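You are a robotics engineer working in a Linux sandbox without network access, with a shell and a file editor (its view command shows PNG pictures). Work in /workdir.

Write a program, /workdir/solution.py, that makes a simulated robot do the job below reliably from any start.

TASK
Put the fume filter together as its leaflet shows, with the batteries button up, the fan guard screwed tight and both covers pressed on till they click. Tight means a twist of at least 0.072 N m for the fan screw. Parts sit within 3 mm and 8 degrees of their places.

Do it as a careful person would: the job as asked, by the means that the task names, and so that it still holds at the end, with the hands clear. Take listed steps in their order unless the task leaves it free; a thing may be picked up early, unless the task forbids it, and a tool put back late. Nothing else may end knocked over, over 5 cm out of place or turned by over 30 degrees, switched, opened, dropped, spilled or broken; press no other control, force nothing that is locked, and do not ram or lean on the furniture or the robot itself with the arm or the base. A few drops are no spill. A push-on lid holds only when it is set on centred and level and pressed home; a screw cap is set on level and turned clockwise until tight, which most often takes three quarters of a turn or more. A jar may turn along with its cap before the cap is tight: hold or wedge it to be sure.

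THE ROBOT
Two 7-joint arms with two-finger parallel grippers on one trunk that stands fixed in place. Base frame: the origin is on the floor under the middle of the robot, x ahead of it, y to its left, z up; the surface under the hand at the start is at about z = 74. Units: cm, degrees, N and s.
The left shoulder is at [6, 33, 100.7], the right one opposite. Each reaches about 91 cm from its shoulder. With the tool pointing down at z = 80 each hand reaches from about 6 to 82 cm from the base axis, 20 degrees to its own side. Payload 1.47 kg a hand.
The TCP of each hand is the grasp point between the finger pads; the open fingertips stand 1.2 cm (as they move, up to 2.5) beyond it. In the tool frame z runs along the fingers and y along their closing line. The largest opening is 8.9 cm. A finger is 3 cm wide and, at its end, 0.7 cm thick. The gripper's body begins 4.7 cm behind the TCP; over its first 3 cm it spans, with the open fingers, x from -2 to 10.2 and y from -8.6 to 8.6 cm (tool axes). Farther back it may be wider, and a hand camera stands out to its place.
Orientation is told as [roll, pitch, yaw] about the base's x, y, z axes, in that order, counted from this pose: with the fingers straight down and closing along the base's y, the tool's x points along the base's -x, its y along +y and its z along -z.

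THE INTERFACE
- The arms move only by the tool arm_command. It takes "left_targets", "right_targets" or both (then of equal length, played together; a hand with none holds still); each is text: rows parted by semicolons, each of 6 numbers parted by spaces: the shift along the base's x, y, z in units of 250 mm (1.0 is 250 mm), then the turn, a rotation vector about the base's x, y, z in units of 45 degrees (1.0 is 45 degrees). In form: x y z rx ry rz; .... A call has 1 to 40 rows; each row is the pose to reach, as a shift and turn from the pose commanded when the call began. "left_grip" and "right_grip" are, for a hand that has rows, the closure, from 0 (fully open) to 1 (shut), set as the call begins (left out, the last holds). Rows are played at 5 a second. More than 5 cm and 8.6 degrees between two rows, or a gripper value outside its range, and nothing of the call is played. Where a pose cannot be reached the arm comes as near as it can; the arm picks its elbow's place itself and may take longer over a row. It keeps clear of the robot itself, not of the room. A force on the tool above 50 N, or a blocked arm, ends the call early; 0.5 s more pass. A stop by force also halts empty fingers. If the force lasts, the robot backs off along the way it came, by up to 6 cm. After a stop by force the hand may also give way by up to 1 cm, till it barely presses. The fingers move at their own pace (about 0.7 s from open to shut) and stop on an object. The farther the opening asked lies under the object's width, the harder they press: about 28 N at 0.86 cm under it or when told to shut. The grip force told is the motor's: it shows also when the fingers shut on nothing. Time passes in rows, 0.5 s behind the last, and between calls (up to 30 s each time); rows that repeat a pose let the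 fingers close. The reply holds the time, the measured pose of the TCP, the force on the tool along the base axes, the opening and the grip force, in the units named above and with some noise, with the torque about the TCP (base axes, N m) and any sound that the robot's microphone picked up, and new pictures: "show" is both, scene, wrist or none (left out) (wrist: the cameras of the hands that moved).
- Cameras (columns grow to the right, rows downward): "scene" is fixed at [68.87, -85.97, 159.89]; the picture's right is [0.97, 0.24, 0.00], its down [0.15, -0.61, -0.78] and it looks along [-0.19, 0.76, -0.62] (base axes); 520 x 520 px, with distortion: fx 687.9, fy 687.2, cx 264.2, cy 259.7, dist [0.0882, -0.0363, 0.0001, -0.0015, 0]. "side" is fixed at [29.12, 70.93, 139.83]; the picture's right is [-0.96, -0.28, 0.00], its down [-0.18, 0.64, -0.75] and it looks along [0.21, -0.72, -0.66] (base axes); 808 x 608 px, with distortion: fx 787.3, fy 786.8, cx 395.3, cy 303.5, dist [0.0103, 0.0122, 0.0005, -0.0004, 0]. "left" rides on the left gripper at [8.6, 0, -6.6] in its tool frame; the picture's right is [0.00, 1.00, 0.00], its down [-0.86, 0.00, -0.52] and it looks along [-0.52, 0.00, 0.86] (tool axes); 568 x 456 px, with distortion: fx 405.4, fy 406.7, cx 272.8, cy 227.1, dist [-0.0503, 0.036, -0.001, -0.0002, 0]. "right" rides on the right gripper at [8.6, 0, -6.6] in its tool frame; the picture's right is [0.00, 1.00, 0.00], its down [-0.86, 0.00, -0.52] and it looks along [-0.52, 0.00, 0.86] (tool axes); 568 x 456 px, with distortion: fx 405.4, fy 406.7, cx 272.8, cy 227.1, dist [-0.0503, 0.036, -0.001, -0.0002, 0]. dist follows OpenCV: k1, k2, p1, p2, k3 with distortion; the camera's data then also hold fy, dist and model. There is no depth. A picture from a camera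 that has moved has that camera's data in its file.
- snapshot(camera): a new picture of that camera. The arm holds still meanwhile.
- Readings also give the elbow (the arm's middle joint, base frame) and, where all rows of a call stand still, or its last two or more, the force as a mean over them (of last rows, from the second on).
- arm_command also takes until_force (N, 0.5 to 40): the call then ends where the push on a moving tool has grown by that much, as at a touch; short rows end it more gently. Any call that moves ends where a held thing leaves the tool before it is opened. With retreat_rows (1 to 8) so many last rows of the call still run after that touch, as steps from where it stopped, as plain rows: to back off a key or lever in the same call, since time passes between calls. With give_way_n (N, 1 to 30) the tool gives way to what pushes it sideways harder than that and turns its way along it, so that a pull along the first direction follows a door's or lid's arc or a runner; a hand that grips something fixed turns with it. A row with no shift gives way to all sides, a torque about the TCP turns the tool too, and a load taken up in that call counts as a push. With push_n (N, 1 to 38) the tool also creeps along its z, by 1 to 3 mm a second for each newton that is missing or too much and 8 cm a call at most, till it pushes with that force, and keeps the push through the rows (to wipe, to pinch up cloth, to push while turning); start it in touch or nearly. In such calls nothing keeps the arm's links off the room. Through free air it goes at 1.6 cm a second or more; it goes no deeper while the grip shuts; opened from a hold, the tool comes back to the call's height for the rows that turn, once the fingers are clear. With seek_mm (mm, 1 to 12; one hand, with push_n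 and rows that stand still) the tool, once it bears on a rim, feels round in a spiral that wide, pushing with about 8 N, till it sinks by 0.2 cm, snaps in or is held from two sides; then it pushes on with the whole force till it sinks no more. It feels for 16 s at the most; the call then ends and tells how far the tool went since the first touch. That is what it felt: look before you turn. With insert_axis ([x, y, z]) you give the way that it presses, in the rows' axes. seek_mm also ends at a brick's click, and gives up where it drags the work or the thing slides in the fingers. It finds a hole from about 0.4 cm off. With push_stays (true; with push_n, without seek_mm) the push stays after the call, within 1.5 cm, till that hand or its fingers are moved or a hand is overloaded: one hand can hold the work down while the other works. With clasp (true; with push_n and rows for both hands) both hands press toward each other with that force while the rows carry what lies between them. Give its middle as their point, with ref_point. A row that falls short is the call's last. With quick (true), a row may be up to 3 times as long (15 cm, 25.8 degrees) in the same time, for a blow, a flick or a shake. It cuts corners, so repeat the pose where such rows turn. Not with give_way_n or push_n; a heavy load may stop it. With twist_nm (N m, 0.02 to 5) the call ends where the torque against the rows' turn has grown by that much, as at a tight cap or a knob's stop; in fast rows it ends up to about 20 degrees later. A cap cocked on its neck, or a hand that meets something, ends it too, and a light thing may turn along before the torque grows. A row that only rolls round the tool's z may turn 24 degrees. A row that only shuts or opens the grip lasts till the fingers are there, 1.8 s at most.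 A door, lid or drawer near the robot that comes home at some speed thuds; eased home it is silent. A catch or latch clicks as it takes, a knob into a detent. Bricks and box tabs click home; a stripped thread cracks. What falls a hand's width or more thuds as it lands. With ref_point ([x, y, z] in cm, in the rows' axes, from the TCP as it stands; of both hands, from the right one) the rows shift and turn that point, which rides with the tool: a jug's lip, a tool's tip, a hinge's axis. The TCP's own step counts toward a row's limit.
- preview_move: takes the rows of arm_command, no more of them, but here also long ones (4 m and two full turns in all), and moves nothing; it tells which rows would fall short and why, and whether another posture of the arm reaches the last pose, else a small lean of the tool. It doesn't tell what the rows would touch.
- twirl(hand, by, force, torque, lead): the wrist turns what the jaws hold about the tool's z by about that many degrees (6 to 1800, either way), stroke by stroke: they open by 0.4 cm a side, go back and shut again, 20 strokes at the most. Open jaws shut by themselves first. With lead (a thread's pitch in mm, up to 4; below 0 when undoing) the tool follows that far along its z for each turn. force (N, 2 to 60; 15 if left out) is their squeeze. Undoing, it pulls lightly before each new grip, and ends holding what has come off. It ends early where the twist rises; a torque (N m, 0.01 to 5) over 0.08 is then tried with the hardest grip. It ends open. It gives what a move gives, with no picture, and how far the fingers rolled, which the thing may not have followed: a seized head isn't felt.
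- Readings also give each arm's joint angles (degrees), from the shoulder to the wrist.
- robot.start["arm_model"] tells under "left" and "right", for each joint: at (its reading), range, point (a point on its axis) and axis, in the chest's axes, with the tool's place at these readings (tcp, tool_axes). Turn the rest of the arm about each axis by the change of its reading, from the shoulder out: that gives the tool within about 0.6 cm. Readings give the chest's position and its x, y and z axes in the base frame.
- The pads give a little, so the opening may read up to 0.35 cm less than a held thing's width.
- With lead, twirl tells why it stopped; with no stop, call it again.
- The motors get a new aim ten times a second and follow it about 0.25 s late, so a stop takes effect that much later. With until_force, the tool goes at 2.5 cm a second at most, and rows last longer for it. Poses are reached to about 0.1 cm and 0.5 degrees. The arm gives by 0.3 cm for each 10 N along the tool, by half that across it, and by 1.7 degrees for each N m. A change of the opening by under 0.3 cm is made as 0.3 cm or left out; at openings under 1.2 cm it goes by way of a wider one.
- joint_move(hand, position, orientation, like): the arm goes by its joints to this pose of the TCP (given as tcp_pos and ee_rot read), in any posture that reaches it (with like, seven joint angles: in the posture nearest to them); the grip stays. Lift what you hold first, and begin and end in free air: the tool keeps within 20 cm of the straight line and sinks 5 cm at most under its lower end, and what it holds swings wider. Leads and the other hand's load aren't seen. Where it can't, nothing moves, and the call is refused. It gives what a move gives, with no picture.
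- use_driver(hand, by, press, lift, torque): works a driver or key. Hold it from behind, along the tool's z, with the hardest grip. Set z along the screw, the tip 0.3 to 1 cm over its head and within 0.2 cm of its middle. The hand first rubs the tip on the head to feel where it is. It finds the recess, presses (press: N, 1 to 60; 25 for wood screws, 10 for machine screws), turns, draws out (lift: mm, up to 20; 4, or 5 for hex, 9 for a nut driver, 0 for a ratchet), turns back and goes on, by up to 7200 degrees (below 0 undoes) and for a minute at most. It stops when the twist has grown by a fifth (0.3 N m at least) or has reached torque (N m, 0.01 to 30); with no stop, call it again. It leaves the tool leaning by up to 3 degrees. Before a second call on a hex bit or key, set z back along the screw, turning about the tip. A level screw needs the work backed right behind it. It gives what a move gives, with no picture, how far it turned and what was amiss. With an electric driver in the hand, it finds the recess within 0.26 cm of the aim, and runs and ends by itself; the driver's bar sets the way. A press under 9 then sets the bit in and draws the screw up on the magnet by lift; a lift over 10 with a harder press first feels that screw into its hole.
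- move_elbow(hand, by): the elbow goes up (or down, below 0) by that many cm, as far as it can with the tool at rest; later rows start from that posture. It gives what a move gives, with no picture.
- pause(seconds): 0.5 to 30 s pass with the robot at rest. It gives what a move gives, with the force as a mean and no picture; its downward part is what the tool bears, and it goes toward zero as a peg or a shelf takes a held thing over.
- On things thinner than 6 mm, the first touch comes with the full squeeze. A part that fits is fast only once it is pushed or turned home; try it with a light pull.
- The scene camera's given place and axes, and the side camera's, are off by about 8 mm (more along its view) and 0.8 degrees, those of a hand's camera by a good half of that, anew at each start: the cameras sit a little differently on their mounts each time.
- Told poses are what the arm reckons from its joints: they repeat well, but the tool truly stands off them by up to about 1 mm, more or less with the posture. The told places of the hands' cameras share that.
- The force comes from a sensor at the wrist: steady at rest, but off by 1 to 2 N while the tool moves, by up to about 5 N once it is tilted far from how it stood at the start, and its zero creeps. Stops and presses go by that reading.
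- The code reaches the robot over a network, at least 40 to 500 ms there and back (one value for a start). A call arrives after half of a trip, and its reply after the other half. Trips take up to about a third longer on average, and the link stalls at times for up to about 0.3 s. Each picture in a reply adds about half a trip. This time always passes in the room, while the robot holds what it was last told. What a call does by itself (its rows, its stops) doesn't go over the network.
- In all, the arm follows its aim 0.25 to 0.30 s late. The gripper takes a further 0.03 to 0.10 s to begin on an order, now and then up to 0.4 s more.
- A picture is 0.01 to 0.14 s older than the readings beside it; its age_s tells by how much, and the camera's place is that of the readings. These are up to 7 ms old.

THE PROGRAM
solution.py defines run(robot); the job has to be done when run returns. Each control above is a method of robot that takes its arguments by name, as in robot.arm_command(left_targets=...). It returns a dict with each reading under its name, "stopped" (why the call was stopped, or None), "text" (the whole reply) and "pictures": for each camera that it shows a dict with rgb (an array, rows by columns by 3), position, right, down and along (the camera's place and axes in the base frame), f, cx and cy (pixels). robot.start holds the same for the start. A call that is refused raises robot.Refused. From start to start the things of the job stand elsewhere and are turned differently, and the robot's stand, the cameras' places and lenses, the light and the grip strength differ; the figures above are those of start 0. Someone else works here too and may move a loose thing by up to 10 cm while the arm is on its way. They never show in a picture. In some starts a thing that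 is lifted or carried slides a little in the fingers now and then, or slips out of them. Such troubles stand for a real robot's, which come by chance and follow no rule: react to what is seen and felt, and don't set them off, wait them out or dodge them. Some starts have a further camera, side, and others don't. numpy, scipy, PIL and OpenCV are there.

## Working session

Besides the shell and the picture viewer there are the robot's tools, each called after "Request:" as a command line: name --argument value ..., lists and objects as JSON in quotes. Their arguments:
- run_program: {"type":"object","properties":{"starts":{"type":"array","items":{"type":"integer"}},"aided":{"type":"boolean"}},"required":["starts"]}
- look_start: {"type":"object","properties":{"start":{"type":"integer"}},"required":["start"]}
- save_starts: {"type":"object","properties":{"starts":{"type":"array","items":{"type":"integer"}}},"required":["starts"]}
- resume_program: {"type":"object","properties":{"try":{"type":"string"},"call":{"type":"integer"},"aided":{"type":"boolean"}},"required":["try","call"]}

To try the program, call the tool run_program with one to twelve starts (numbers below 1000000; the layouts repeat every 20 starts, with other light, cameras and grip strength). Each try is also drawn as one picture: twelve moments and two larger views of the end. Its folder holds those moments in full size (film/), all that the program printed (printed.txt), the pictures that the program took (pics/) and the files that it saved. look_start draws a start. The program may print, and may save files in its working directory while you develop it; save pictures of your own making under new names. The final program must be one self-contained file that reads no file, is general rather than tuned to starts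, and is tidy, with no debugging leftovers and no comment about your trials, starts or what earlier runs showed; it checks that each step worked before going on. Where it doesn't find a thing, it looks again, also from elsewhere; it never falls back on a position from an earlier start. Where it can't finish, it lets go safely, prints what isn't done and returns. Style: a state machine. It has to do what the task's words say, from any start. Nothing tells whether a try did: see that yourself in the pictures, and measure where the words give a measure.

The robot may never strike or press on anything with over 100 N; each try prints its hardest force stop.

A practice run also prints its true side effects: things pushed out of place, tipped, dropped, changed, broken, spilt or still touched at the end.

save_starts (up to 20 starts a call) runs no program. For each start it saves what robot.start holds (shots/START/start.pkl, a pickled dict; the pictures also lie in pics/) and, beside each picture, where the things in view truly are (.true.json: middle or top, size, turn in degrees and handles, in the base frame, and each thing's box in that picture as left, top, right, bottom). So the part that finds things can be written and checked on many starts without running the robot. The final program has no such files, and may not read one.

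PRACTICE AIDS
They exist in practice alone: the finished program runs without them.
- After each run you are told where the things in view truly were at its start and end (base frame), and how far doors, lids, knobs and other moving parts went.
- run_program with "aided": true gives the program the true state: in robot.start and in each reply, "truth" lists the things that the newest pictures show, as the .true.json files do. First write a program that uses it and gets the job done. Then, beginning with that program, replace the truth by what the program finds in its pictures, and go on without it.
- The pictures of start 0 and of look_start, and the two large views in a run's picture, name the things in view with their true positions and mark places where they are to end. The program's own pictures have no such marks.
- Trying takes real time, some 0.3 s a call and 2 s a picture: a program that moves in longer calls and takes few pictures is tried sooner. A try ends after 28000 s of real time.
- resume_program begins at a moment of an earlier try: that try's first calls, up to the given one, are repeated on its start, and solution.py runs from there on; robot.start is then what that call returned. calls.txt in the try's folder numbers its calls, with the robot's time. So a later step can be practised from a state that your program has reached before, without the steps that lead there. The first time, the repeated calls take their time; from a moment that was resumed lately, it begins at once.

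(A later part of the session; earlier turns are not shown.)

```bash
cd /workdir; sed -n 330,580p src/i_job.py
```

```text
        arm.set_opening(transfer.opening)
        rig.travel(planner.hover(transfer.take, transfer.opening))
        located, self.located = self.located, None
        if not self.sight(1.0) and self.part is not located:  # something may hide it from here
            raise Trouble("the part is not where it was")
        if planner.room_to_take(transfer.hand, transfer.take, transfer.grip.width, transfer.opening) < 0.08:
            self.setbacks += 0.5
            return State.PLAN
        if arm.feel(raised(transfer.take, 0.5), 4, 1.0):
            raise Trouble("the fingers met something")
        self.sight(0.4)
        if self.part.kind is SCREW and transfer.grip.tilt > 1:  # so low that the fingertips touch what it lies on
            arm.steer(raised(transfer.take, 0.3), 2)
            if arm.feel(raised(arm.aim, -0.6), 2, 0.15):
                transfer.pose = raised(transfer.pose, arm.tool[2, 3] - transfer.take[2, 3])
        else:
            arm.steer(transfer.take, 1, until_force=4)
        note("at take", six(inverse(transfer.take) @ arm.tool))  #DEV
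        rig.grasp(transfer)
        self.world.mishaps.clear()
        if self.then is State.DRIVE:  # it is to go back turned as it stands
            transfer.goal = frame(Z, (inverse(self.world.housing) @ rig.held)[:3, 1], STAND[:3, 3])
        arm.glide(raised(arm.aim, 4.0 if self.part.kind is DRIVER else 3.0), 1.5)
        return self.then

    def set_down(self):
        """Stands the held part on a free place."""
        rig = self.rig
        goal = self.world.housing @ self.transfer.goal
        rig.come_down(rig.carrying(goal, 1.5))
        self.arm.glide(rig.carrying(goal, 0.9), 0.5, until_force=3)
        if rig.lower(goal, 2, beyond=0.9) > 0.8:
            self.world.obstacles += rig.part.kind.boxes.at(goal).grown(1.0)
            raise Trouble("something is in the way")
        rig.release()
        self.setbacks += 0.5
        rig.rise()
        return State.PLAN if self.inspect(self.part) else State.LOCATE

    def aim_point(self, view):
        """The pose at which the held part is to be let go, as a view from over the seat shows it."""
        world, step, load = self.world, self.step, self.rig.load.at(view.tool).grown(0.1)
        if step.holder:
            moved = world.holder_shift(step, [view], self.part, load) if view.tool[2, 2] < -0.98 else None
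            return (np.eye(4) if moved is None else moved) @ world.housing @ self.transfer.goal
        world.follow([view], self.part, load)
        goal = world.housing @ self.transfer.goal
        if step.kind is SCREW:
            hole = world.screw_hole(goal, [view], load)
            if hole is None:
                raise Trouble("the guard is not seen in its seat")
            goal = placed_at(goal, hole - (step.entry + SCREW_TIP) * Z)
        return goal

    def fit(self):
        """Brings the held part over its seat, aims by sight, lowers it by feel and lets go."""
        rig, arm, step = self.rig, self.arm, self.step
        rim = step.entry - step.fall
        for _ in range(3):
            view = rig.come_down(rig.carrying(self.world.housing @ self.transfer.goal, rim + 1.0))
            if not rig.hold_seen and step.kind is not DRIVER:  # the driver has no other place to go
                raise Trouble("the part is not seen in the fingers")
            goal = self.aim_point(view)
            if Space(self.world, arm.hand, self.part).room(rig.carrying(goal, step.slack), arm.width) < 0:
                raise Trouble("the part has slid too far in the fingers")
            arm.steer(rig.carrying(goal, rim + 0.25), until_force=4)
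            note("aimed", six(shift(*-goal[:3, 3]) @ rig.held @ inverse(goal) @ shift(*goal[:3, 3])))  #DEV
            arm.sounds = ""
            if (self.peck if step.kind in THIN else self.insert)(goal, rim):
                return self.let_go(goal)
            arm.glide(raised(arm.aim, goal[2, 3] + rim + 1.0 - rig.held[2, 3]), 1.0)
        raise Trouble("the part does not go in")

    def insert(self, goal, rim):
        """Lowers the held part into its seat, feeling round where it is caught. Returns whether it is in."""
        rig, arm, slack = self.rig, self.arm, self.step.slack
        if rig.lower(goal, 3, rim) < slack:
            return True
        arm.look()  #DEV
        sunk = arm.play([arm.aim], push_n=8, seek_mm=2.5)
        note("sought", six(shift(*-goal[:3, 3]) @ rig.held @ inverse(goal) @ shift(*goal[:3, 3])), arm.reading["text"].split("chest axes")[1][70:])  #DEV
        snapped = sunk and self.part.kind in COVERS and rig.held[2, 3] < goal[2, 3] + 0.6
        return snapped or rig.lower(goal, 3, rim) < slack

    def peck(self, goal, rim):
        """Lowers a thin part at one spot after another, till it finds its hole: dragged about, it would
        turn in the fingers. Returns whether it is in."""
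        rig, arm = self.rig, self.arm
        ahead = frame(Z, arm.tool[:3, 1])[:3, :2]
        for spot in PECKS:
            if spot.any():
                arm.look()  #DEV
                arm.glide(raised(arm.aim, goal[2, 3] + rim + 0.4 - rig.held[2, 3]), 0.5)
                arm.steer(rig.carrying(shift(*ahead @ spot) @ goal, rim + 0.2), 2)
                note("peck", six(shift(*-goal[:3, 3]) @ rig.held @ inverse(goal) @ shift(*goal[:3, 3])))  #DEV
            if rig.lower(goal, 2, rim, -0.1) < self.step.slack:
                return True
        return False

    def let_go(self, goal):
        """Lets go of the part in its seat: a thin one once it bears on something, a cover after a push."""
        rig, arm, kind = self.rig, self.arm, self.part.kind
        if kind in THIN:
            rig.lower(goal, 1.5)
        clicked = kind in COVERS and arm.press((12, 22, 28))
        rig.release()
        if kind is SCREW and not self.detour:
            self.run_down(goal)
        arm.glide(raised(arm.aim, 5), 2.0)
        return self.step_done() if clicked else State.PRESS if kind in COVERS else State.CHECK

    def run_down(self, screw):
        """Turns a screw that stands on its thread with the fingers, till it is snug."""
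        arm = self.arm
        head = np.r_[screw[:2, 3], self.part.pose[2, 3] + HEAD]
        start = frame(-Z, arm.tool[:3, 1], head + (fingertip(0.9) - 0.1) * Z)
        arm.steer(start, 2)
        tell(self.robot, arm, "before")  #DEV
        arm.call("twirl", hand=arm.hand, by=1800, lead=PITCH, torque=SNUG)
        arm.commanded = arm.told
        tell(self.robot, arm, "twirl")  #DEV

    def press(self):
        """Presses a part that has not gone home yet, with the shut fingers on its middle."""
        rig, arm, step = self.rig, self.arm, self.step
        top = place(self.world.housing @ step.seat, step.kind.size[2] / 2 * Z)
        pose = placed_at(facing(arm.hand, 90), top + fingertip(0) * Z)
        step.presses += 1
        rig.rise()
        arm.set_opening(0)
        rig.travel(raised(pose, 4))
        arm.sounds = ""
        arm.feel(raised(pose, -0.5), 3)
        home = arm.press((20, 30, 38) if step.kind in COVERS else (8,)) or arm.tool[2, 3] - pose[2, 3] < 0.15
        arm.glide(raised(pose, 6), 2.0)
        arm.set_opening(OPEN)
        if not home:
            raise Trouble("the part does not go home")
        return self.step_done() if step.kind in COVERS else State.CHECK

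    def check(self):
        """Sees whether the part that was let go is in its seat."""
        if not self.is_seated(self.step, self.part, [self.arm.look()]):
            raise Trouble("the part is not seen in its seat")
        return self.step_done()

    def step_done(self):
        if self.detour:
            self.setbacks += 0.5
        elif self.part.kind is DRIVER and self.loose_screws:
            self.setbacks += 1
            for step in self.loose_screws:
                if not self.is_seated(step, step.part, self.rig.views_of(step.part.pose[:3, 3])):
                    self.take_back(step)
        else:
            self.part.pose = self.world.housing @ self.step.seat
            self.part.fitted, self.step.part = True, self.part
            self.setbacks, self.survey_due = self.redone, self.redone + 3
        self.part = self.transfer = None
        return State.PLAN

    # ----- screws

    def drive(self):
        """Tightens the screws with the driver in the hand; it then goes back into its stand."""
        for step in self.loose_screws:
            for _ in range(4):
                if step.tight or not self.aim_driver(step.part.pose):
                    break
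                step.tight = self.turn_screw()
        return State.FIT

    def aim_driver(self, screw):
        """Sets the driver's tip over the head of the screw at a pose. Returns whether that could be done."""
        rig, arm, world, planner = self.rig, self.arm, self.world, self.planner(self.part)
        head = place(screw, -SCREW_TIP * Z)
        hover = planner.pointing(arm.hand, head + 2.1 * Z, rig.hold)
        if hover is None:
            return False
        view = rig.come_down(hover)
        if not rig.hold_seen or angle_between(rig.hold[:3, 2], -Z) > 4.5:
            return False
        load = rig.load.at(view.tool).grown(0.1)
        world.follow([view], self.part, load)
        hole = world.screw_hole(screw, [view], load)
        if hole is None:
            return False
        pose = planner.pointing(arm.hand, np.r_[hole[:2], head[2] + 0.7], rig.hold)
        note("driver hold", six(rig.hold @ turn(X, 180)))  #DEV
        if pose is None or abs(rig.hold[0, 3]) > MOST_OFF_AXIS:
            return False
        arm.steer(pose, until_force=4)
        return True

    def turn_screw(self):
        """Drives the screw under the driver's tip. Returns whether it ends all the way down and tight."""
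        rig, arm = self.rig, self.arm
        start, slack = arm.aim, arm.read("wrist_torque")[2]
        stopped = arm.call("use_driver", hand=arm.hand, by=3600, press=10, lift=4, torque=TIGHTENING)
        arm.commanded = arm.told
        note(arm.reading["text"].split("chest axes")[1][70:], "tip", place(inverse(self.world.housing) @ rig.held, DRIVER_TIP * Z))  #DEV
        down = abs(place(rig.held, DRIVER_TIP * Z)[2] - self.world.level(TIGHT_TIP)) < 0.3
        arm.unwind(slack)  # a bit that is twisted in the recess would lift the housing along
        for _ in range(3):
            arm.glide(raised(arm.aim, 0.25), 0.1, 2)
        rig.rise(4)
        arm.swing(placed_at(start, arm.aim[:3, 3]))
        return down and "twist has grown" in (stopped or "")

    # ----- setbacks and the end

    def recover(self):
        """Sets a held part down for a new grip, where that can be done; else looks for the part again."""
        rig = self.rig
        if not self.calibrated:
            return State.CALIBRATE
        self.world.in_doubt |= self.step is not None and self.step.kind is GUARD
        if rig.part and not self.arm.gripped:
            rig.lose()
        rig.rise()
        if not rig.part:
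            self.arm.set_opening(OPEN)
            return State.LOCATE if self.part else State.PLAN
        self.transfer.take, self.transfer.pose = self.arm.tool, rig.held
        planner, step = self.planner(rig.part), self.next_step(rig.part)
        if step in RACK_STEPS and self.then is State.FIT and not self.detour:  # it goes back where it stood
            self.detour, self.transfer.goal = step, placed_at(self.transfer.goal, step.seat[:3, 3] + step.fall * Z)
            return State.FIT
        placings = () if rig.part.kind is DRIVER else planner.placings(step)
        transfer = next(filter(None, (planner.putting(self.transfer, goals) for goals in placings)), None)
        if transfer:
            self.transfer, self.then, self.detour = transfer, State.SET_DOWN, None
        return self.then

    def finish(self):
        """Lets go of what is still held, where it bears on something, and takes the hand aside."""
        rig = self.rig
        if rig.part and self.arm.gripped:
            self.arm.feel(raised(self.arm.aim, self.world.level(TABLE_TOP) - rig.held[2, 3]), 3, 1.0)
            rig.release()
        rig.part = None
        if self.calibrated:
            rig.rise()
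            rig.travel(parked(self.arm.hand))
        return State.END


def run(robot):
    Job(robot).run()
```

```bash
cd /workdir; cat src/h_arm.py src/b_robot_model.py
```

```text
# --------------------------------------------------------------------------- moving

class Arm:
    """One arm: keeps track of the commanded pose and moves by absolute poses."""

    def __init__(self, robot, hand):
        self.robot, self.hand, self.mount = robot, hand, Mount()
        self.reading = robot.start
        self.commanded = self.told
        self.gripped = None  # the opening at which the fingers stopped on a part
        self.sounds = ""

    def read(self, name):
        return self.reading[f"{self.hand}_{name}"]

    @property
    def told(self):
        pose = shift(*self.read("tcp_pos"))
        pose[:3, :3] = Rotation.from_euler("xyz", self.read("ee_rot"), degrees=True).as_matrix()
        return pose @ DOWN

    @property
    def tool(self):
        return self.mount.base @ self.told @ self.mount.tool

    @property
    def aim(self):
        return self.mount.base @ self.commanded @ self.mount.tool

    @property
    def width(self):
        return self.read("grip_width")

    def as_told(self, pose):
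        return inverse(self.mount.base) @ pose @ inverse(self.mount.tool)

    def call(self, control, **arguments):
        self.reading = getattr(self.robot, control)(**arguments)
        self.sounds += str(self.reading.get("heard") or "")
        if self.gripped and self.width < self.gripped - 0.3:
            self.gripped, self.commanded = None, self.told
            raise Trouble("the part has left the fingers")
        return self.reading["stopped"]

    def play(self, poses, opening=None, **options):
        """Plays poses as rows. Returns why the call was stopped, or None."""
        poses = [self.as_told(pose) for pose in poses]
        rows = [np.r_[(pose[:3, 3] - self.commanded[:3, 3]) / 25,
                      rotation_vector(pose @ inverse(self.commanded)) / 45] for pose in poses]
        options[f"{self.hand}_targets"] = ";".join(" ".join(f"{v:.6f}" for v in row) for row in rows)
        if opening is not None:
            options[f"{self.hand}_grip"] = float(np.clip(1 - opening / OPEN, 0, 1))
        stopped = self.call("arm_command", **options)
        strayed = stopped or distance(self.told, poses[-1]) > 1.5 or "push_n" in options
        self.commanded = self.told if strayed else poses[-1]
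        return stopped

    def glide(self, target, step=3.0, rest=0, **options):
        """Goes straight to a pose, step cm a row, and stays there for rest rows."""
        count = math.ceil(max(distance(target, self.aim) / step, swivel(target, self.aim) / 7, 1e-6))
        return self.play(straight(self.aim, target, min(count, 40 - rest)) + [target] * rest, **options)

    def follow(self, legs):
        """Plays the legs of a route, coming to rest at each corner."""
        poses = [pose for leg in legs for pose in leg + leg[-1:]]
        for first in range(0, len(poses), 40):
            stopped = self.play(poses[first:first + 40])
            if stopped:
                return stopped
        return None

    def steer(self, target, steps=3, **options):
        """Goes to a pose in a few calls, each making up for what the one before fell short."""
        for pose in straight(self.tool, target, steps):
            stopped = self.glide(pose @ inverse(self.tool) @ self.aim, 0.5, **options)
            if stopped:
                return stopped
        return None

    def feel(self, target, force, step=0.5):
        """Goes to a pose, or as far as a touch: a stop past which a further go does not get."""
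        for go in range(4):
            before = self.tool
            if not self.glide(target, step, until_force=force):
                return False
            if go and distance(before, self.tool) < 0.1:
                break
        return True

    def press(self, pushes):
        """Presses straight along the tool, ever harder, till something is heard to snap, and eases off.
        Returns whether it snapped."""
        if "snap" in self.sounds:
            return True
        for push in pushes:
            self.play([self.aim] * 8, push_n=push, give_way_n=2)
            if "snap" in self.sounds:
                break
        for less in (push / 2, 2):
            self.play([self.aim] * 8, push_n=less, give_way_n=1)
        return "snap" in self.sounds

    def unwind(self, slack):
        """Rests, and lets the tool turn the way that it is twisted, till that torque is back near a slack one."""
        self.play([self.aim] * 4)
        for _ in range(4):
            twist = self.read("wrist_torque")[2] - slack
            note("twist", twist)  #DEV
            if abs(twist) < 0.03:
                return
            self.play([self.aim @ turn(Z, -0.5 * np.sign(twist))] * 3)

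    def set_opening(self, opening):
        self.gripped = None
        self.play([self.aim], opening)

    def swing(self, target):
        """Goes by the joints to a pose in free air. Unlike rows, this ends in the posture that was planned."""
        told, reached = self.as_told(target), posture(self.hand, target)
        if reached is None:
            raise NoWay("the arm does not reach there")
        angles = Rotation.from_matrix((told @ inverse(DOWN))[:3, :3]).as_euler("xyz", degrees=True)
        stopped = self.call("joint_move", hand=self.hand, position=told[:3, 3].tolist(),
                            orientation=angles.tolist(), like=reached[0].tolist())
        self.commanded = self.told if stopped else told
        return stopped

    def look(self):
        return View(self.robot.snapshot(camera=self.hand)["pictures"][self.hand], self.told, self.width, self.mount)


GLANCES = ((0, 0), (90, 0), (90, 50), (180, 10), (45, 15), (135, 15), (90, 31), (0, 15), (45, -10))


def parked(hand):
    return placed_at(facing(hand, 60), (28, SIDE[hand] * 50, 105))


class Rig:
    """The two arms at the bench: one works while the other waits aside."""

    def __init__(self, robot, world):
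        self.world = world
        self.arms = {hand: Arm(robot, hand) for hand in HANDS}
        self.arm = self.arms["right"]
        self.part = self.hold = None  # the part in the fingers, and its pose in the tool
        self.hold_seen = False        # whether the last look bore that pose out

    @property
    def load(self):
        return self.part.kind.boxes.at(self.hold) if self.part else Boxes()

    @property
    def held(self):
        return self.arm.tool @ self.hold

    def use(self, hand):
        if hand != self.arm.hand:
            self.travel(parked(self.arm.hand))
            self.arm = self.arms[hand]

    def rise(self, more=0.0):
        """Goes straight up until the fingers and their load are over the parts."""
        lowest = (finger_boxes(round(self.arm.width, 1)) + self.load).at(self.arm.tool).corners()[..., 2].min()
        way = self.world.level(BOARD_TOP + TRAVEL_HEIGHT + more) - lowest
        if way > 0.1:
            self.arm.glide(raised(self.arm.aim, way), 2.0)

    def straighten(self):
        """Rows may have swung the elbow aside: it comes back high over the things, as the tool sinks meanwhile."""
        arm = self.arm
        usual = posture(arm.hand, arm.aim)
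        aside = 70.0 if usual is None else np.abs(usual[0] - arm.read("joint angles")).max()
        if aside > 12:
            self.rise(min(aside / 10, 7))
            with contextlib.suppress(arm.robot.Refused):
                arm.swing(arm.aim if posture(arm.hand, arm.aim) else parked(arm.hand))

    def travel(self, goal):
        """Goes to a pose over the things: with a load on a straight way, else by the joints."""
        arm, space = self.arm, Space(self.world, self.arm.hand, self.part)
        if not self.part:
            self.straighten()
        legs = space.route(arm.aim, goal, arm.width, self.load)
        if legs is None and not self.part:
            self.rise(5)
            arm.swing(parked(arm.hand))
            legs = space.route(arm.aim, goal, arm.width)
        if legs is None:
            raise NoWay("the arm finds no way")
        stopped = arm.follow(legs) if self.part else any(self.sweep(leg, space) for leg in legs)
        if stopped or distance(arm.tool, goal) > 0.8 or swivel(arm.tool, goal) > 3:
            raise Trouble("the arm was stopped on its way")

    def sweep(self, leg, space):
        """Goes along a leg by the joints; where that is refused, by rows. Returns whether it was stopped."""
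        arm = self.arm
        try:
            return any(arm.swing(pose) for pose in space.swings(arm.aim, leg, arm.width))
        except arm.robot.Refused:
            nearest = np.argmin([distance(pose, arm.aim) + swivel(pose, arm.aim) for pose in leg])
            return arm.glide(leg[nearest]) or arm.follow([leg[nearest:]])

    def outlook(self, hand, yaw, pitch, point, away):
        """A free pose from which the hand's camera sees a point from about so far; or None."""
        space = Space(self.world, hand)
        for more in range(0, 10, 2):
            pose = aimed_at(facing(hand, yaw, pitch), point, away + more)
            lowest = (finger_boxes(OPEN) + hand_boxes(OPEN)).at(pose).corners()[..., 2].min()
            if lowest > self.world.level(BOARD_TOP + TRAVEL_HEIGHT) and space.room(pose, OPEN) > 0.6:
                return pose
        return None

    def views_from(self, hand, poses):
        self.use(hand)
        views = []
        for pose in poses:
            with contextlib.suppress(NoWay):
                self.travel(pose)
                views.append(self.arm.look())
        return views

    def views_of(self, point, away=19):
        """Up to four views of a point from different sides, by the hand that is best placed for it."""
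        poses = {hand: [self.outlook(hand, yaw, pitch, point, away) for yaw, pitch in GLANCES] for hand in HANDS}
        hand = max(HANDS, key=lambda hand: 2 * sum(pose is not None for pose in poses[hand][:4])
                   + 1.5 * (hand == self.arm.hand) + SIDE[hand] * point[1] / 20)
        return self.views_from(hand, [pose for pose in poses[hand] if pose is not None][:4])

    def grasp(self, transfer):
        """Shuts the fingers on a part and checks that they hold it as planned."""
        arm, kind, width = self.arm, transfer.part.kind, transfer.grip.width
        hold = squared(kind, inverse(arm.tool) @ transfer.pose)
        arm.set_opening(0.0 if kind in (SCREW, DRIVER) else width - 0.9)
        least = width - 0.4 if kind is not SCREW else 0.8 if transfer.grip.fits else 0.35
        if not least < arm.width < width + (0.4 if kind is not SCREW or transfer.grip.fits else 1.5):
            arm.set_opening(transfer.opening)
            raise Trouble("the fingers missed the part")
        if kind is DRIVER and (arm.width > 3.27) != (abs(hold[1, 1]) > 0.7):  # its sides look much alike
            hold, transfer.goal = hold @ turn(Z, 90), transfer.goal @ turn(Z, 90)
        arm.gripped, self.part, self.hold = arm.width, transfer.part, hold

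    def driver_fit(self, views, guess):
        """The best fit of the held driver, which leans ever more between the pads as it works."""
        tool = views[-1].tool
        ray = frame(guess[:3, 3] - views[-1].eye, tool[:3, 1], tool[:3, 3])
        fits = [fit_pose(views, DRIVER.edges, ray @ shift(0.3 * k) @ turn(Y, lean) @ inverse(ray) @ guess,
                         (0.3, 0.03, 0.15, 0.2, 3, 6), NEAR, pivot=tool)
                for k in range(-6, 7) for lean in (0, -4, 4, -8, 8)]
        return max(fits, key=lambda fit: fit.share_within(1.3))

    def screw_fit(self, views, guess):
        """The best fit of the held screw, moved only in the ways that the camera can tell."""
        from_above, head, found = abs(self.hold[2, 2]) > 0.98, guess @ shift(z=HEAD), []
        spreads = (0.15, 0.02, 0.02, 3, 2, 0.1) if from_above else (0.02, 0.02, 0.15, 3, 0.1, 0.1)
        for lean, along in itertools.product((0, -6, 6, -12, 12), (0, -0.2, 0.2)):
            start = head @ shift(*along * (X if from_above else Z)) @ turn(X, lean) @ shift(z=-HEAD)
            fit = fit_pose(views, SCREW.edges, start, spreads, NEAR[1:], pivot=head)
            found.append((fit.share_within(1.3) - 0.004 * abs(lean) - 0.4 * abs(along), fit))
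        return max(found, key=lambda entry: entry[0])[1]

    def block_fit(self, views, guess):
        """The best fit of any other held part: as it was gripped, unless it has plainly slid between the pads."""
        tool, edges, views = views[-1].tool, self.part.kind.edges, [view.opened() for view in views]
        fit = fit_pose(views, edges, guess, (0.1, 0.03, 0.015, 0.2, 0.3, 0.2), HELD,
                       pivot=tool @ shift(z=fingertip(self.arm.width) - 0.8))
        if fit.share_within(2) > 0.87:
            return fit
        ray, found = frame(guess[:3, 3] - views[-1].eye, tool[:3, 1], guess[:3, 3]), [(fit.share_within(2) + 0.05, fit)]
        for across, along, spin in itertools.product(0.3 * np.arange(-3, 4), (0, -0.2, 0.35), (0, -5, 5, -10, 10)):
            start = ray @ shift(across, 0, along) @ turn(Y, spin) @ inverse(ray) @ guess
            fit = fit_pose(views, edges, start, (0.3, 0.03, 0.075, 0.2, 0.5, 0.2), HELD, pivot=ray)
            found.append((fit.share_within(2) - 0.1 * distance(fit.pose, guess) - 0.015 * abs(spin), fit))
        note("slid?", round(found[0][0] - 0.05, 2), round(max(entry[0] for entry in found[1:]), 2))  #DEV
        return max(found, key=lambda entry: entry[0])[1]

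    def check_hold(self, views):
        """Measures how the part sits in the fingers."""
        tool, kind = views[-1].tool, self.part.kind
        fit = {DRIVER: self.driver_fit, SCREW: self.screw_fit}.get(kind, self.block_fit)(views, tool @ self.hold)
        note("hold", kind.name, (inverse(tool) @ fit.pose)[:3, 3], six(inverse(tool) @ fit.pose @ inverse(self.hold))[3:], (inverse(tool) @ fit.pose - self.hold)[:3, 3], round(fit.share, 2), fit.count); show(views[-1], kind.edges, fit.pose, "hold")  #DEV
        self.hold_seen = fit.share > 0.3
        if self.hold_seen:
            self.hold = inverse(tool) @ fit.pose

    def come_down(self, tool):
        """Brings the held part down to a pose of the tool, and checks its hold in two views that show it
        before different grounds. Returns the view from that pose."""
        self.travel(raised(tool, 2.5))
        above = self.arm.look()
        self.arm.glide(tool, 1.0, until_force=5)
        view = self.arm.look()
        self.check_hold([above.as_from(view), view])
        return view

    def carrying(self, pose, over=0.0):
        """The tool's pose that has the held part so far over a pose."""
        return raised(pose, over) @ inverse(self.hold)

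    def lower(self, pose, force, rim=0.0, beyond=0.3):
        """Lowers the held part to a little beyond a pose, or till it bears on something; it creeps
        past a rim that lies so far over the pose. Returns how far over the pose it ends."""
        for over, step in ((max(rim - 0.3, -beyond), 0.06), (-beyond, 0.3)):
            way = pose[2, 3] + over - self.held[2, 3]
            if way < -0.1 and self.arm.feel(raised(self.arm.aim, way), force, step):
                break
        note("lowered", six(shift(*-pose[:3, 3]) @ self.held @ inverse(pose) @ shift(*pose[:3, 3])))  #DEV
        return self.held[2, 3] - pose[2, 3]

    def lose(self):
        """Takes note that the held part has fallen: it lies somewhere under the hand."""
        floor = self.world.floor(self.held[None, :3, 3], self.part)[0]
        self.part.pose = raised(self.held, floor + 1 - self.held[2, 3])
        self.part = self.hold = None

    def release(self):
        self.part.pose = self.held
        self.arm.set_opening(np.clip(self.arm.width + 0.8, 1.8, OPEN))
        self.part = self.hold = None


# --------------------------------------------------------------------------- the robot's shape

HANDS = ("right", "left")
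SIDE = {"right": -1.0, "left": 1.0}
OPEN = 8.89
LENS = frame((-0.5158, 0, 0.8567), (-0.8567, 0, -0.5158), (8.6, 0, -6.6))  # camera in the tool
UPPER_ARM, FOREARM, WRIST_OFFSET, WRIST_TO_TCP = (5.25, 29.3), (-7.75, 34.25), 7.6, 24.7
JOINT_RANGE = np.array([[-170, 170], [-110, 112], [-170, 170], [32, 170],
                        [-170, 170], [14, 165], [-168, 168]])
OTHER_SHOULDER = {hand: Boxes.spanning((-2, 14, -25 * side, -41 * side, 60, 108)) for hand, side in SIDE.items()}
TRUNK = sum(OTHER_SHOULDER.values(), Boxes.spanning((-12, 14, -45, 45, 0, 75)))


def fingertip(width):
    """How far the fingertips stand beyond the TCP at an opening."""
    return math.sqrt(5.5 ** 2 - (width / 2 - 0.9) ** 2) - 3.0


@functools.lru_cache(maxsize=256)
def finger_boxes(width):
    tip, inner = fingertip(width), width / 2
    boxes = Boxes()
    for side in (-1, 1):
        boxes += Boxes.spanning(
            (-1.55, 1.55, side * inner, side * (inner + 0.72), tip - 1.2, tip),
            (-1.6, 1.6, side * inner, side * (inner + 1.35), tip - 4.4, tip - 1.2))
    return boxes


@functools.lru_cache(maxsize=256)
def hand_boxes(width):
    """The fingers' links, the gripper's body and the camera, in the tool frame."""
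    tip, inner = fingertip(width), width / 2
    boxes = Boxes()
    for side in (-1, 1):
        boxes += Boxes.bar((0, side * (inner + 0.7), tip - 3.9),
                           (0, side * (inner + 3.0), tip - 6.6), 1.0, 1.6)
    return (boxes + Boxes.bar((3, 0, -12.8), (8.5, 0, -8.8), 0.7, 0.7, Y)
            + Boxes.spanning((-2.6, 2.6, -5.4, 5.4, -7.7, -4.7), (-3.8, 3.8, -5.4, 5.4, -19, -7.7),
                             (-6.1, -3.0, -2.5, 2.5, -12.3, -7.8))
            + Boxes.spanning((-1.5, 1.5, -1.3, 1.3, -3.0, 0.0)).at(LENS))


def posture(hand, tool):
    """Joint angles with the elbow up and the arm's joints in the room; None out of reach."""
    mirror = np.diag([1.0, -SIDE[hand], 1.0, 1.0])
    tool = mirror @ tool @ mirror
    shoulder, way = np.array([6.0, -33.0, 100.7]), tool[:3, 2]
    flange = tool[:3, 3] - WRIST_TO_TCP * way - shoulder
    upper, fore = math.hypot(*UPPER_ARM), math.hypot(*FOREARM)
    forearm = unit([flange[0], flange[1], -0.3 * np.linalg.norm(flange)])
    for _ in range(12):
        wrist = flange - WRIST_OFFSET * unit(forearm - forearm @ way * way)
        span = min(np.linalg.norm(wrist), upper + fore - 1e-6)
        bend = math.acos(max(-1.0, (span ** 2 - upper ** 2 - fore ** 2) / (2 * upper * fore)))
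        swing = math.atan2(wrist[1], wrist[0])
        lean = (math.atan2(math.hypot(*wrist[:2]), wrist[2])
                - math.atan2(fore * math.sin(bend), upper + fore * math.cos(bend)))
        pitch = lean + bend - math.atan2(*FOREARM)
        out = np.array([math.cos(swing), math.sin(swing), 0.0])
        forearm = unit(0.4 * forearm + math.sin(pitch) * out + math.cos(pitch) * Z)
    swing, pitch, lift = np.degrees([swing, pitch, lean - math.atan2(*UPPER_ARM)])
    rest = (turn(Y, -pitch) @ turn(Z, -swing) @ tool @ turn(Z, 180))[:3, :3]
    angles = np.r_[swing, lift, 0.0, pitch - lift, np.degrees(
        [math.atan2(rest[1, 2], rest[0, 2]), math.acos(min(1.0, rest[2, 2])),
         math.atan2(rest[2, 1], -rest[2, 0])])]
    if (angles < JOINT_RANGE[:, 0]).any() or (angles > JOINT_RANGE[:, 1]).any():
        return None
    elbow = upper * (math.sin(lean) * out + math.cos(lean) * Z)
    return angles, place(mirror, shoulder + np.array([elbow, wrist, flange]))


def arm_boxes(joints, tool):
    """Forearm and wrist, from the elbow, the wrist's middle and the last joint."""
    elbow, wrist, flange = joints
    across = np.cross(flange - wrist, tool[:3, 2])
    return (Boxes.bar(elbow, wrist, 5.5, 5.5, across)
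            + Boxes.bar(wrist - 4.5 * unit(flange - wrist), flange, 4.8, 7.0, across)
            + Boxes.bar(flange - 4 * tool[:3, 2], flange + 7 * tool[:3, 2], 4.2, 4.2, across))


def forward(hand, angles):
    """The tool's pose and the arm's joints, as posture gives them, at these joint angles."""
    mirror = np.diag([1.0, -SIDE[hand], 1.0, 1.0])
    elbow = (shift(6, -33, 100.7) @ turn(Z, angles[0]) @ turn(Y, angles[1]) @ turn(Z, angles[2])
             @ shift(UPPER_ARM[0], 0, UPPER_ARM[1]) @ turn(Y, angles[3]))
    wrist = elbow @ shift(FOREARM[0], 0, FOREARM[1]) @ turn(Z, angles[4]) @ turn(Y, angles[5])
    flange = wrist @ shift(x=-WRIST_OFFSET)
    tool = flange @ turn(Z, angles[6] + 180) @ shift(z=WRIST_TO_TCP)
    return mirror @ tool @ mirror, place(mirror, [p[:3, 3] for p in (elbow, wrist, flange)])


def facing(hand, yaw, pitch=0.0):
    """The tool pointing down, turned inward by yaw; at a pitch of 31 its camera looks down."""
    return turn(Z, SIDE[hand] * yaw) @ turn(Y, pitch) @ DOWN


def aimed_at(attitude, point, away):
    """The tool's pose, in this attitude, whose camera sees a point from so far away."""
    camera = placed_at(attitude, (0, 0, 0)) @ LENS
    return placed_at(attitude, point - away * camera[:3, 2] - camera[:3, 3])
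```

```bash
cd /workdir; sed -n 1,200p src/f_search.py; cat tmp/d1.py tmp/d2.py tmp/rp.py tmp/lib.py
```

```text
# --------------------------------------------------------------------------- finding the parts

class Trouble(Exception):
    """A step did not work out."""


class NoWay(Trouble):
    """The arm cannot get to a pose."""


class World:
    """What is known of the bench."""

    def __init__(self):
        self.housing = self.leaflet = None
        self.parts = []
        self.obstacles = Boxes()  # places at which something was felt that has not been seen
        self.mishaps = []         # the transfers in which taking a part has failed
        self.in_doubt = False     # whether the fan and its guard may have left their seats

    def level(self, height):
        return self.housing[2, 3] + height

    def loose(self, kind):
        return [part for part in self.parts if part.kind is kind and not part.fitted]

    def overlooks(self, view):
        """Whether a view was taken from high enough to tell where on the bench the housing stands."""
        x, y, z = place(inverse(self.housing), view.eye)
        return z > 0.8 * math.hypot(max(0, abs(x) - 9.2), max(0, abs(y) - 4))

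    def follow(self, views, without=None, screens=Boxes()):
        """Brings the place of the board, with all that is on it, up to date from views of the housing."""
        views = [view for view in views if self.overlooks(view)]
        if not views:
            return
        edges = sum((part.kind.edges.at(inverse(self.housing) @ part.pose) for part in self.parts
                     if part.fitted and part.kind not in (SCREW, DRIVER) and part is not without), HOUSING_EDGES)
        edges = Edges(edges.rows, self.screens(without).at(inverse(self.housing)))
        fit = refit(views, edges, self.housing, (0.15, 0.15, 1e-3, 1e-3, 1e-3, 0.25), screens)
        note("housing", six(inverse(self.housing) @ fit.pose), round(fit.share, 2), fit.count); show(views[-1], edges, fit.pose, "housing")  #DEV
        if fit.share > 0.5 and fit.count > 50:
            for part in self.parts:
                part.pose = fit.pose @ inverse(self.housing) @ part.pose
            self.housing = fit.pose

    def screw_hole(self, screw, views, screens=Boxes()):
        """The top of the guard's hole that is nearest to a pose, as the views show it; None where
        they do not show the guard."""
        guard = next(part for part in self.parts if part.kind is GUARD)
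        fit = refit(views, GUARD.edges, guard.pose, (0.15, 0.15, 0.03, 0.2, 0.2, 1),
                    self.screens(guard) + screens)
        note("guard", six(inverse(guard.pose) @ fit.pose), round(fit.share, 2), fit.count); show(views[0], GUARD.edges, fit.pose, "guard")  #DEV
        if fit.share < 0.45:
            self.in_doubt = True
            return None
        holes = place(fit.pose, [(0, side * SCREW_Y, GUARD.size[2] / 2) for side in (1, -1)])
        return min(holes, key=lambda hole: np.linalg.norm(hole - screw[:3, 3]))

    def holder_shift(self, step, views, without=None, screens=Boxes()):
        """How the block that has a step's seat lies off its known place; None where the views do not show it."""
        fit = fit_pose(views, step.holder, self.housing, (0.3, 0.3, 0.01, 0.01, 0.01, 0.5), FAR,
                       self.screens(without) + screens, self.housing @ step.seat)
        note("holder", six(inverse(self.housing @ step.seat) @ fit.pose @ step.seat), round(fit.share, 2), fit.count); show(views[0], step.holder, fit.pose, "holder")  #DEV
        return fit.pose @ inverse(self.housing) if fit.share > 0.45 and fit.count > 20 else None

    def free_racks(self, without=None):
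        """The steps into those holes of the rack that no part takes up or covers, the roomiest first."""
        parts = sum((part.boxes for part in self.parts if part is not without), Boxes())
        rooms = {step: SCREW.boxes.at(self.housing @ step.seat).gap(parts, 9.0) for step in RACK_STEPS}
        return sorted((step for step in RACK_STEPS if rooms[step] > 0.3), key=rooms.get, reverse=True)

    def has_screw(self, seat, views):
        """Whether the views show a screw in its seat."""
        lights = [hole_light(view, hole) for view in views if (hole := self.screw_hole(seat, [view])) is not None]
        return bool(lights) and np.median(lights) > 0.78

    def stands_plainly(self, part):
        """Whether a part stands upright on the board, with its middle well within the edge."""
        pose = inverse(self.housing) @ part.pose
        return (pose[2, 2] > 0.999 and abs(pose[2, 3] - part.kind.size[2] / 2 - BOARD_TOP) < 0.2
                and (pose[:2, 3] - 1 > BOARD[::2]).all() and (pose[:2, 3] + 1 < BOARD[1::2]).all())

    def lying_on_housing(self):
        """The loose parts that lie on the housing, the topmost first."""
        over = Boxes.spanning((-9.2, 9.2, -4, 4, 0, 9)).at(self.housing)
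        parts = [part for part in self.parts
                 if not part.fitted and part.pose[2, 3] > self.level(0) and part.boxes.gap(over) < 0]
        return sorted(parts, key=lambda part: -part.pose[2, 3])

    def lying(self, without=None):
        """The blocks, the housing and the parts."""
        return sum((part.boxes for part in self.parts if part is not without),
                   (HOUSING_BOXES + BLOCK_BOXES).at(self.housing))

    def things(self, without=None):
        """All that stands on the bench."""
        return self.lying(without) + LEAFLET_BOXES.at(self.leaflet)

    def screens(self, without=None):
        """What may hide a part's edges."""
        return (self.things(without) + BOARD_BOXES.at(self.housing)).grown(-0.08)

    def floor(self, points, without=None):
        """The height of what lies under each point."""
        tops = (self.lying(without) + BOARD_BOXES.at(self.housing)).tops(np.reshape(points, (-1, 3)))
        return np.maximum(tops, self.level(TABLE_TOP)).reshape(np.shape(points)[:-1])

    def within(self, points):
        """Which points lie on or round the board, and before the leaflet."""
        x, y, _ = np.moveaxis(place(inverse(self.housing), points), -1, 0)
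        along, _, before = np.moveaxis(place(inverse(self.leaflet), points), -1, 0)
        return ((x > BOARD[0] - 12) & (x < BOARD[1] + 14) & (y > BOARD[2] - 5) & (y < BOARD[3] + 12)
                & ((before > 0.1) | (np.abs(along) > LEAFLET_WIDTH / 2 + 1)))


class Shades:
    """For each pixel of a view, from 0 to 1, how well it fits the look of each kind of part."""

    def __init__(self, view, world):
        self.free = view.free > 0
        self.greener, self.bluer = np.moveaxis(view.tint - view.mount.white.astype(np.float32), 2, 0).copy()
        self.light = np.log(view.soft.max(2) + 10)
        plain = np.log(view.rgb.mean(2) + 10)
        self.detail = np.abs(cv2.GaussianBlur(plain, (0, 0), 0.6) - cv2.GaussianBlur(plain, (0, 0), 1.6))
        self.scale = view.focal[0] / (view.eye[2] - world.level(BOARD_TOP))  # pixels to a cm
        self.housing = view.outline(HOUSING_BOXES.at(world.housing)) > 0
        self.wood = view.covered(BOARD_BOXES.at(world.housing)) & ~self.housing
        self.table = ~(self.wood | self.housing | view.covered(LEAFLET_BOXES.at(world.leaflet)))

    def usual(self, image, surface):
        chosen = surface & self.free
        return np.percentile(image[chosen], 60) if chosen.any() else 0.0

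    def thin(self, image, across):
        """By how much streaks and spots up to so many cm across stand over their ground."""
        disc = cv2.getStructuringElement(cv2.MORPH_ELLIPSE, (2 * round(across * self.scale / 2) + 1,) * 2)
        return cv2.morphologyEx(image, cv2.MORPH_TOPHAT, disc)

    def green(self):
        return ramp(self.greener - 0.6 * self.bluer, 0.13, 0.24) * ramp(self.greener, 0.06, 0.18)

    def blue(self):
        return ramp(self.bluer, 0.28, 0.45) * ramp(self.bluer - self.greener, 0.1, 0.25)

    def yellow(self):
        return ramp(self.bluer - 1.3 * self.greener, -0.38, -0.58)

    def orange(self):
        return ramp(self.greener - 0.25 * self.bluer, -0.14, -0.22)

    def grey(self):
        """Neither coloured nor wood."""
        wood = min(self.usual(self.bluer, self.wood), -0.3)
        return (ramp(self.bluer, wood + 0.05, wood + 0.2) * (1 - self.blue)
                * ramp(self.greener - self.bluer, 0.3, 0.2) * (1 - self.green))

    def dark(self):
        darker = self.wood.astype(np.float32)
        for surface in (self.housing, self.table):
            darker[surface] = ramp(self.light[surface] - self.usual(self.light, surface), -0.1, -0.45)
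        return self.grey * darker

    def grille(self):
        slots = cv2.GaussianBlur(self.thin(-self.light, 0.6), (0, 0), 0.4 * self.scale)
        return ramp(slots, 0.03, 0.15) * cv2.GaussianBlur(self.grey, (0, 0), 0.4 * self.scale)

    def shiny(self):
        detail = cv2.GaussianBlur(self.detail, (0, 0), 1.1)
        busy = ramp(detail - 1.3 * np.median(detail), 0.003, 0.025)
        corners = cv2.cornerMinEigenVal(self.light, 2 * round(0.8 * self.scale) + 1)
        compact = ramp(np.sqrt(np.maximum(corners, 0)) * self.scale, 0.08, 0.25)  # no part of a long line
        gleam = np.where(self.wood, self.thin(self.bluer, 1.5), 0.5 * self.thin(self.light, 1.3))
        return compact * (0.4 * busy + 0.6 * ramp(gleam, 0.03, 0.25) * np.minimum(1, 0.3 + 2 * busy))


def off_rest(kind, pose):
    """How many degrees a pose leans from the nearest in which the part rests on a level surface."""
    return angle_between(nearest_up(kind, pose), pose[2, :3])


def nearest_up(kind, pose):
    """The part's own axis that would point up if it settled from this pose."""
    if kind.is_round:
        ups = [np.r_[unit(pose[2, :2] + 1e-9) * np.linalg.norm(rest[2, :2]), rest[2, 2]] for rest in kind.rests]
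    else:
        ups = [(rest @ spin)[2, :3] for rest in kind.rests for spin in kind.turns]
    return max(ups, key=lambda up: up @ pose[2, :3])


def is_level(kind, pose):
from rp import *
import collections
def why(job,part):
    pl=job.planner(part); kind=part.kind; out=[]
    for gi,grip in enumerate(kind.grips):
        for hand in HANDS:
            pose=part.pose
            if kind.is_round and abs(pose[2,2])<0.99: pose=frame(pose[:3,2],np.cross(Z,pose[:3,2]),pose[:3,3])
            for variant in (pose@s for s in kind.turns):
                roll=abs(variant[2]@grip.pose[:,1])
                if roll>(0.3 if kind.is_round else .45): continue
                depth=min(grip.most,pl.deepest(variant,grip))
                if depth<grip.least-.5: continue
                take=variant@grip.tool(depth); span=2*np.abs(place(inverse(take)@variant,kind.hull)[:,1]).max()
                op=min(OPEN,max(grip.width,span)+0.9); sp=pl.spaces[hand]
                r1=sp.room_along([take]+straight(take,pl.hover(take,op),3),op); r2=sp.room_along([take,raised(take,3.)],grip.width)
                out.append((min(r1,r2,(depth-grip.least)*5+.21),gi,hand,round(grip.width,1),round(grip.tilt),round(depth-grip.least,2),round(r1,2),round(r2,2),round(grip.cost,1)))
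    for o in sorted(out,reverse=True)[:10]: print(o[1:])
if __name__=='__main__':
  for name,call,kind in (('050_start68',317,GUARD),('050_start72',298,SCREW)):
    job=Run(name).job(call,'PLAN')
    part=min(job.world.loose(kind),key=lambda p:distance(p.pose,job.world.housing))
    print(name,(inverse(job.world.housing)@part.pose)[:3].round(2)); why(job,part)
from rp import *
import sys
job=Run('050_start72').job(298,'PLAN'); w=job.world
w.parts=[p for p in w.parts if p.fitted or p.kind is DRIVER]
rng=np.random.default_rng(1); n=0; bad=[]
things=w.lying()
while n<int(sys.argv[1]):
    x,y=rng.uniform(-13,30),rng.uniform(-13,8)
    pose=w.housing@shift(x,y,BOARD_TOP)@turn(Z,rng.uniform(0,360))@SCREW.resting(SCREW.rests[0])
    g=SCREW.boxes.at(pose).gap(things)
    if not 0<g<1.2: continue
    n+=1; part=Part(SCREW,pose); w.parts.append(part); pl=job.planner(part)
    t=next((t for grip in sorted(SCREW.grips,key=lambda g:g.cost) for hand in HANDS if (t:=pl.taking(hand,pose,grip,grip.most))),None)
    w.parts.pop()
    if not t: bad.append((inverse(w.housing)@pose))
print(len(bad),n)
im=np.full((25*24,46*24,3),255,np.uint8); px=lambda p:tuple(np.round(((p[0]+14)*24,(10-p[1])*24)).astype(int))
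for c in things.at(inverse(w.housing)).corners(): cv2.polylines(im,[cv2.convexHull(np.array([px(p) for p in c]))],True,(120,120,120))
for P in bad: cv2.line(im,px(place(P,-1.3*Z)),px(place(P,HEAD*Z)),(0,0,255),3); cv2.circle(im,px(place(P,HEAD*Z)),9,(0,0,255),2)
cv2.imwrite('m.png',im)
"""replay helpers: states and views of a run"""
import sys,re; sys.path.insert(0,'/workdir/tmp')
from lib import *
import _all, ov
class Run:
    def __init__(s,name):
        s.name=name; s.P=ov.pics(name); s.lines=open(f'/workdir/runs/{name}/log.txt').read().splitlines()
        s.width={}; w={'r':OPEN,'l':OPEN}; s.hand={}; s.told={}; tl={}
        for l in s.lines:
            m=re.match(r'  #(\d+) t=\S+ (\w) .* w=([\d.]+)',l)
            if m:
                w[m.group(2)]=float(m.group(3)); p,r=(eval(re.search(r' %s=(\[.*?\])'%k,l).group(1)) for k in 'pr')
                tl[m.group(2)]=tool_of({'h_tcp_pos':p,'h_ee_rot':r},'h')
            m=re.match(r'  #(\d+) look (\w+)',l)
            if m: s.width[int(m.group(1))]=w[m.group(2)[0]]; s.hand[int(m.group(1))]=m.group(2); s.told[int(m.group(1))]=tl.get(m.group(2)[0])
        s.states=[]
        with open(f'/workdir/runs/{name}/states.pkl','rb') as f:
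            while True:
                try: s.states.append(pickle.load(f))
                except EOFError: break
    def job(s,call,state=None):
        n,st,blob=[x for x in s.states if x[0]<=call and state in (None,x[1])][-1]
        return Loader(io.BytesIO(blob)).load()
    def view(s,n,job):
        f=s.P[n]; p=json.load(open(f[:-4]+'.json')); p['rgb']=cv2.imread(f)[...,::-1]
        v=View(p,s.told[n],s.width[n],job.rig.arms[s.hand[n]].mount); v.name=n; return v
    def looks(s,a,b): return [n for n in sorted(s.P) if a<=n<=b]
    def spans(s,state):
        return [(x[0],y[0]) for x,y in zip(s.states,s.states[1:]) if x[1]==state]
    def noted(s,prefix):
        out=[];n=0
        for l in s.lines:
            m=re.match(r'  #(\d+)',l)
            if m: n=int(m.group(1))
            if l.startswith(prefix): out.append((n,l))
        return out
def tile(v,edges,pose,r=100,S=2,text='',screens=Boxes(),c=None):
    m=find_marks(v,edges,pose,2,screens+v.fingers())
    return ov.tile(bgr(v),v.project(place(pose,m.points)),v.project(pose[:3,3]) if c is None else c,r,S,f'{v.name} {text}')
import glob,sys,pickle,json,os
_src=''.join(open(f).read() for f in ['/workdir/src/head.py']+sorted(glob.glob('/workdir/src/[a-z]_*.py')))
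_src+=open('/workdir/tmp/dev.py').read()+'\ndef note(*a): VERBOSE[0] and print(*a)\ndef show(*a): pass\nVERBOSE=[False]\n'
open('/workdir/tmp/_all.py','w').write(_src)
from _all import *
from mont import mont
np.set_printoptions(precision=3,suppress=True,linewidth=200)
def tool_of(r,h):
    T=shift(*r[h+'_tcp_pos']); T[:3,:3]=Rotation.from_euler('xyz',r[h+'_ee_rot'],degrees=True).as_matrix()@DOWN[:3,:3]; return T
def bgr(v): return np.ascontiguousarray(v.rgb[...,::-1]).astype(np.uint8)
def load_views(run,mounts=None,width=OPEN):
    mounts=mounts if mounts is not None else {h:Mount() for h in HANDS}
    out=[]
    for f in sorted(glob.glob(f'/workdir/runs/{run}/pics/*.png'),key=lambda f:(int(os.path.basename(f).split('_')[0]),f)):
        n,h=os.path.basename(f)[:-4].split('_')
        if h not in HANDS or int(n)==0: continue
        p=json.load(open(f[:-4]+'.json')); p['rgb']=cv2.imread(f)[...,::-1]
        v=View(p,None,width,mounts[h]); v.hand=h; v.name=f'{n}{h[0]}'; out.append(v)
    return out
SHORT={'blue cartridge cover':'blue cover','carbon cartridge':'carbon','fan guard':'guard','fan screw':'screw','filter fan':'fan','fume filter housing':'H','fume filter parts board':'B','green battery':'battery','green battery cover':'green cover','stubby screwdriver':'driver','yellow dust filter':'yellow','fume filter leaflet':'L'}
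def truth(start):
    T={}
    for f in glob.glob(f'/workdir/shots/{start%20}/pics/*.true.json'):
        for t in json.load(open(f))['things']:
            if t['name'] in SHORT: T[(t['name'],tuple(t['centre']))]=dict(t,kind=SHORT[t['name']])
    return list(T.values())
def calibrated(run):
    cal=pickle.load(open('/workdir/tmp/cal2.pkl','rb'))
    return load_views(run,{h:Mount(*cal[run,h][:2]) for h in HANDS}),{h:cal[run,h][2] for h in HANDS}
def draw(v,edges,pose,im=None,S=1,col=(0,0,255),screens=Boxes()):
    im=cv2.resize(bgr(v),None,fx=S,fy=S,interpolation=cv2.INTER_CUBIC) if im is None else im
    m=find_marks(v,edges,pose,2,screens)
    for q in (v.project(place(pose,m.points))+.5)*S-.5: cv2.circle(im,tuple((q*16).astype(int)),12,col,-1,16,4)
    return im
def crop(im,c,r):
    return cv2.getRectSubPix(im,(2*r,2*r),(float(c[0]),float(c[1])))
def gamma(im,g=.7): return (255*(im/255.)**g).astype(np.uint8)
KIND={'driver':DRIVER,'battery':BATTERY,'yellow':FILTER,'carbon':CARTRIDGE,'fan':FAN,'guard':GUARD,'blue cover':BLUE_COVER,'green cover':GREEN_COVER,'screw':SCREW}
def world_of(st,rng=np.random.default_rng(0)):
    T=truth(st); w=World(); H=[t for t in T if t['kind']=='H'][0]['centre']
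    w.housing=shift(H[0],H[1],78.5)@turn(Z,-90); w.leaflet=w.housing@shift(0,14.0,TABLE_TOP)@turn(X,62)
    for t in T:
        if t['kind'] in KIND and 'size' in t and t['kind']!='driver':
            k=KIND[t['kind']]; P=shift(*t['centre'])@turn(Z,t['yaw'])
            if k is SCREW: P=shift(*t['centre'][:2],75.25)@turn(Z,rng.uniform(0,360))@turn(Y,83)
            elif k is BATTERY and t['tilt']>5: P=shift(*t['centre'])@turn(Z,0 if t['tilt']<80 else 180)@turn(Y,t['tilt'])
            elif k is CARTRIDGE and t['tilt']>5: P=P@turn(Y,t['tilt'])
            elif t['tilt']>5:
                c=place(inverse(w.housing),t['centre']); out=w.housing[:3,:3]@(X if abs(c[0])-33>c[1]-11 else Y)
                P=shift(*t['centre'])@turn(np.cross(Z,out),t['tilt'])@turn(Z,t['yaw'])
            w.parts.append(Part(k,P))
    return w

def state(path):
    H,active,housing,leaflet,parts,arms,calls=pickle.load(open('/workdir/runs/'+path,'rb'))
    return H,{h:Mount(c,t) for h,(c,t,_) in arms.items()},parts

def surveyed(st):
    run=os.path.basename(glob.glob(f'/workdir/runs/02[01]_start{st}')[0])
    H,out=pickle.load(open(f'/workdir/runs/{run}/cal.pkl','rb'))
    V=load_views(run,{h:Mount(*out[h][:4]) for h in HANDS})
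    w=World(); w.housing=H
    return w,V[7:11]+V[17:21],V[1:7]+V[11:17]
SURVEYED=[s for s in range(20) if s not in (10,11)]
def six(pose): return np.r_[pose[:3, 3], rotation_vector(pose)].round(2)
def closeups(st):
    V,H=calibrated(f'008_start{st}')
    for h in HANDS:
        vs=[v for v in V if v.hand==h]
        deck=place(H[h],[[(x,y,0) for x in range(-8,3) for y in (-3.3,3.3)]])
        vs[0].mount.white=np.median([v.sample(v.project(deck),v.tint)[0] for v in vs[:10] if v.inside(v.project(deck)).all()],(0,1))
        vs[0].mount.base=H['right']@inverse(H[h])
    w=World(); w.housing=H['right']; w.leaflet=w.housing@shift(0,14.5,TABLE_TOP)@turn(X,62)
    return w,V
```

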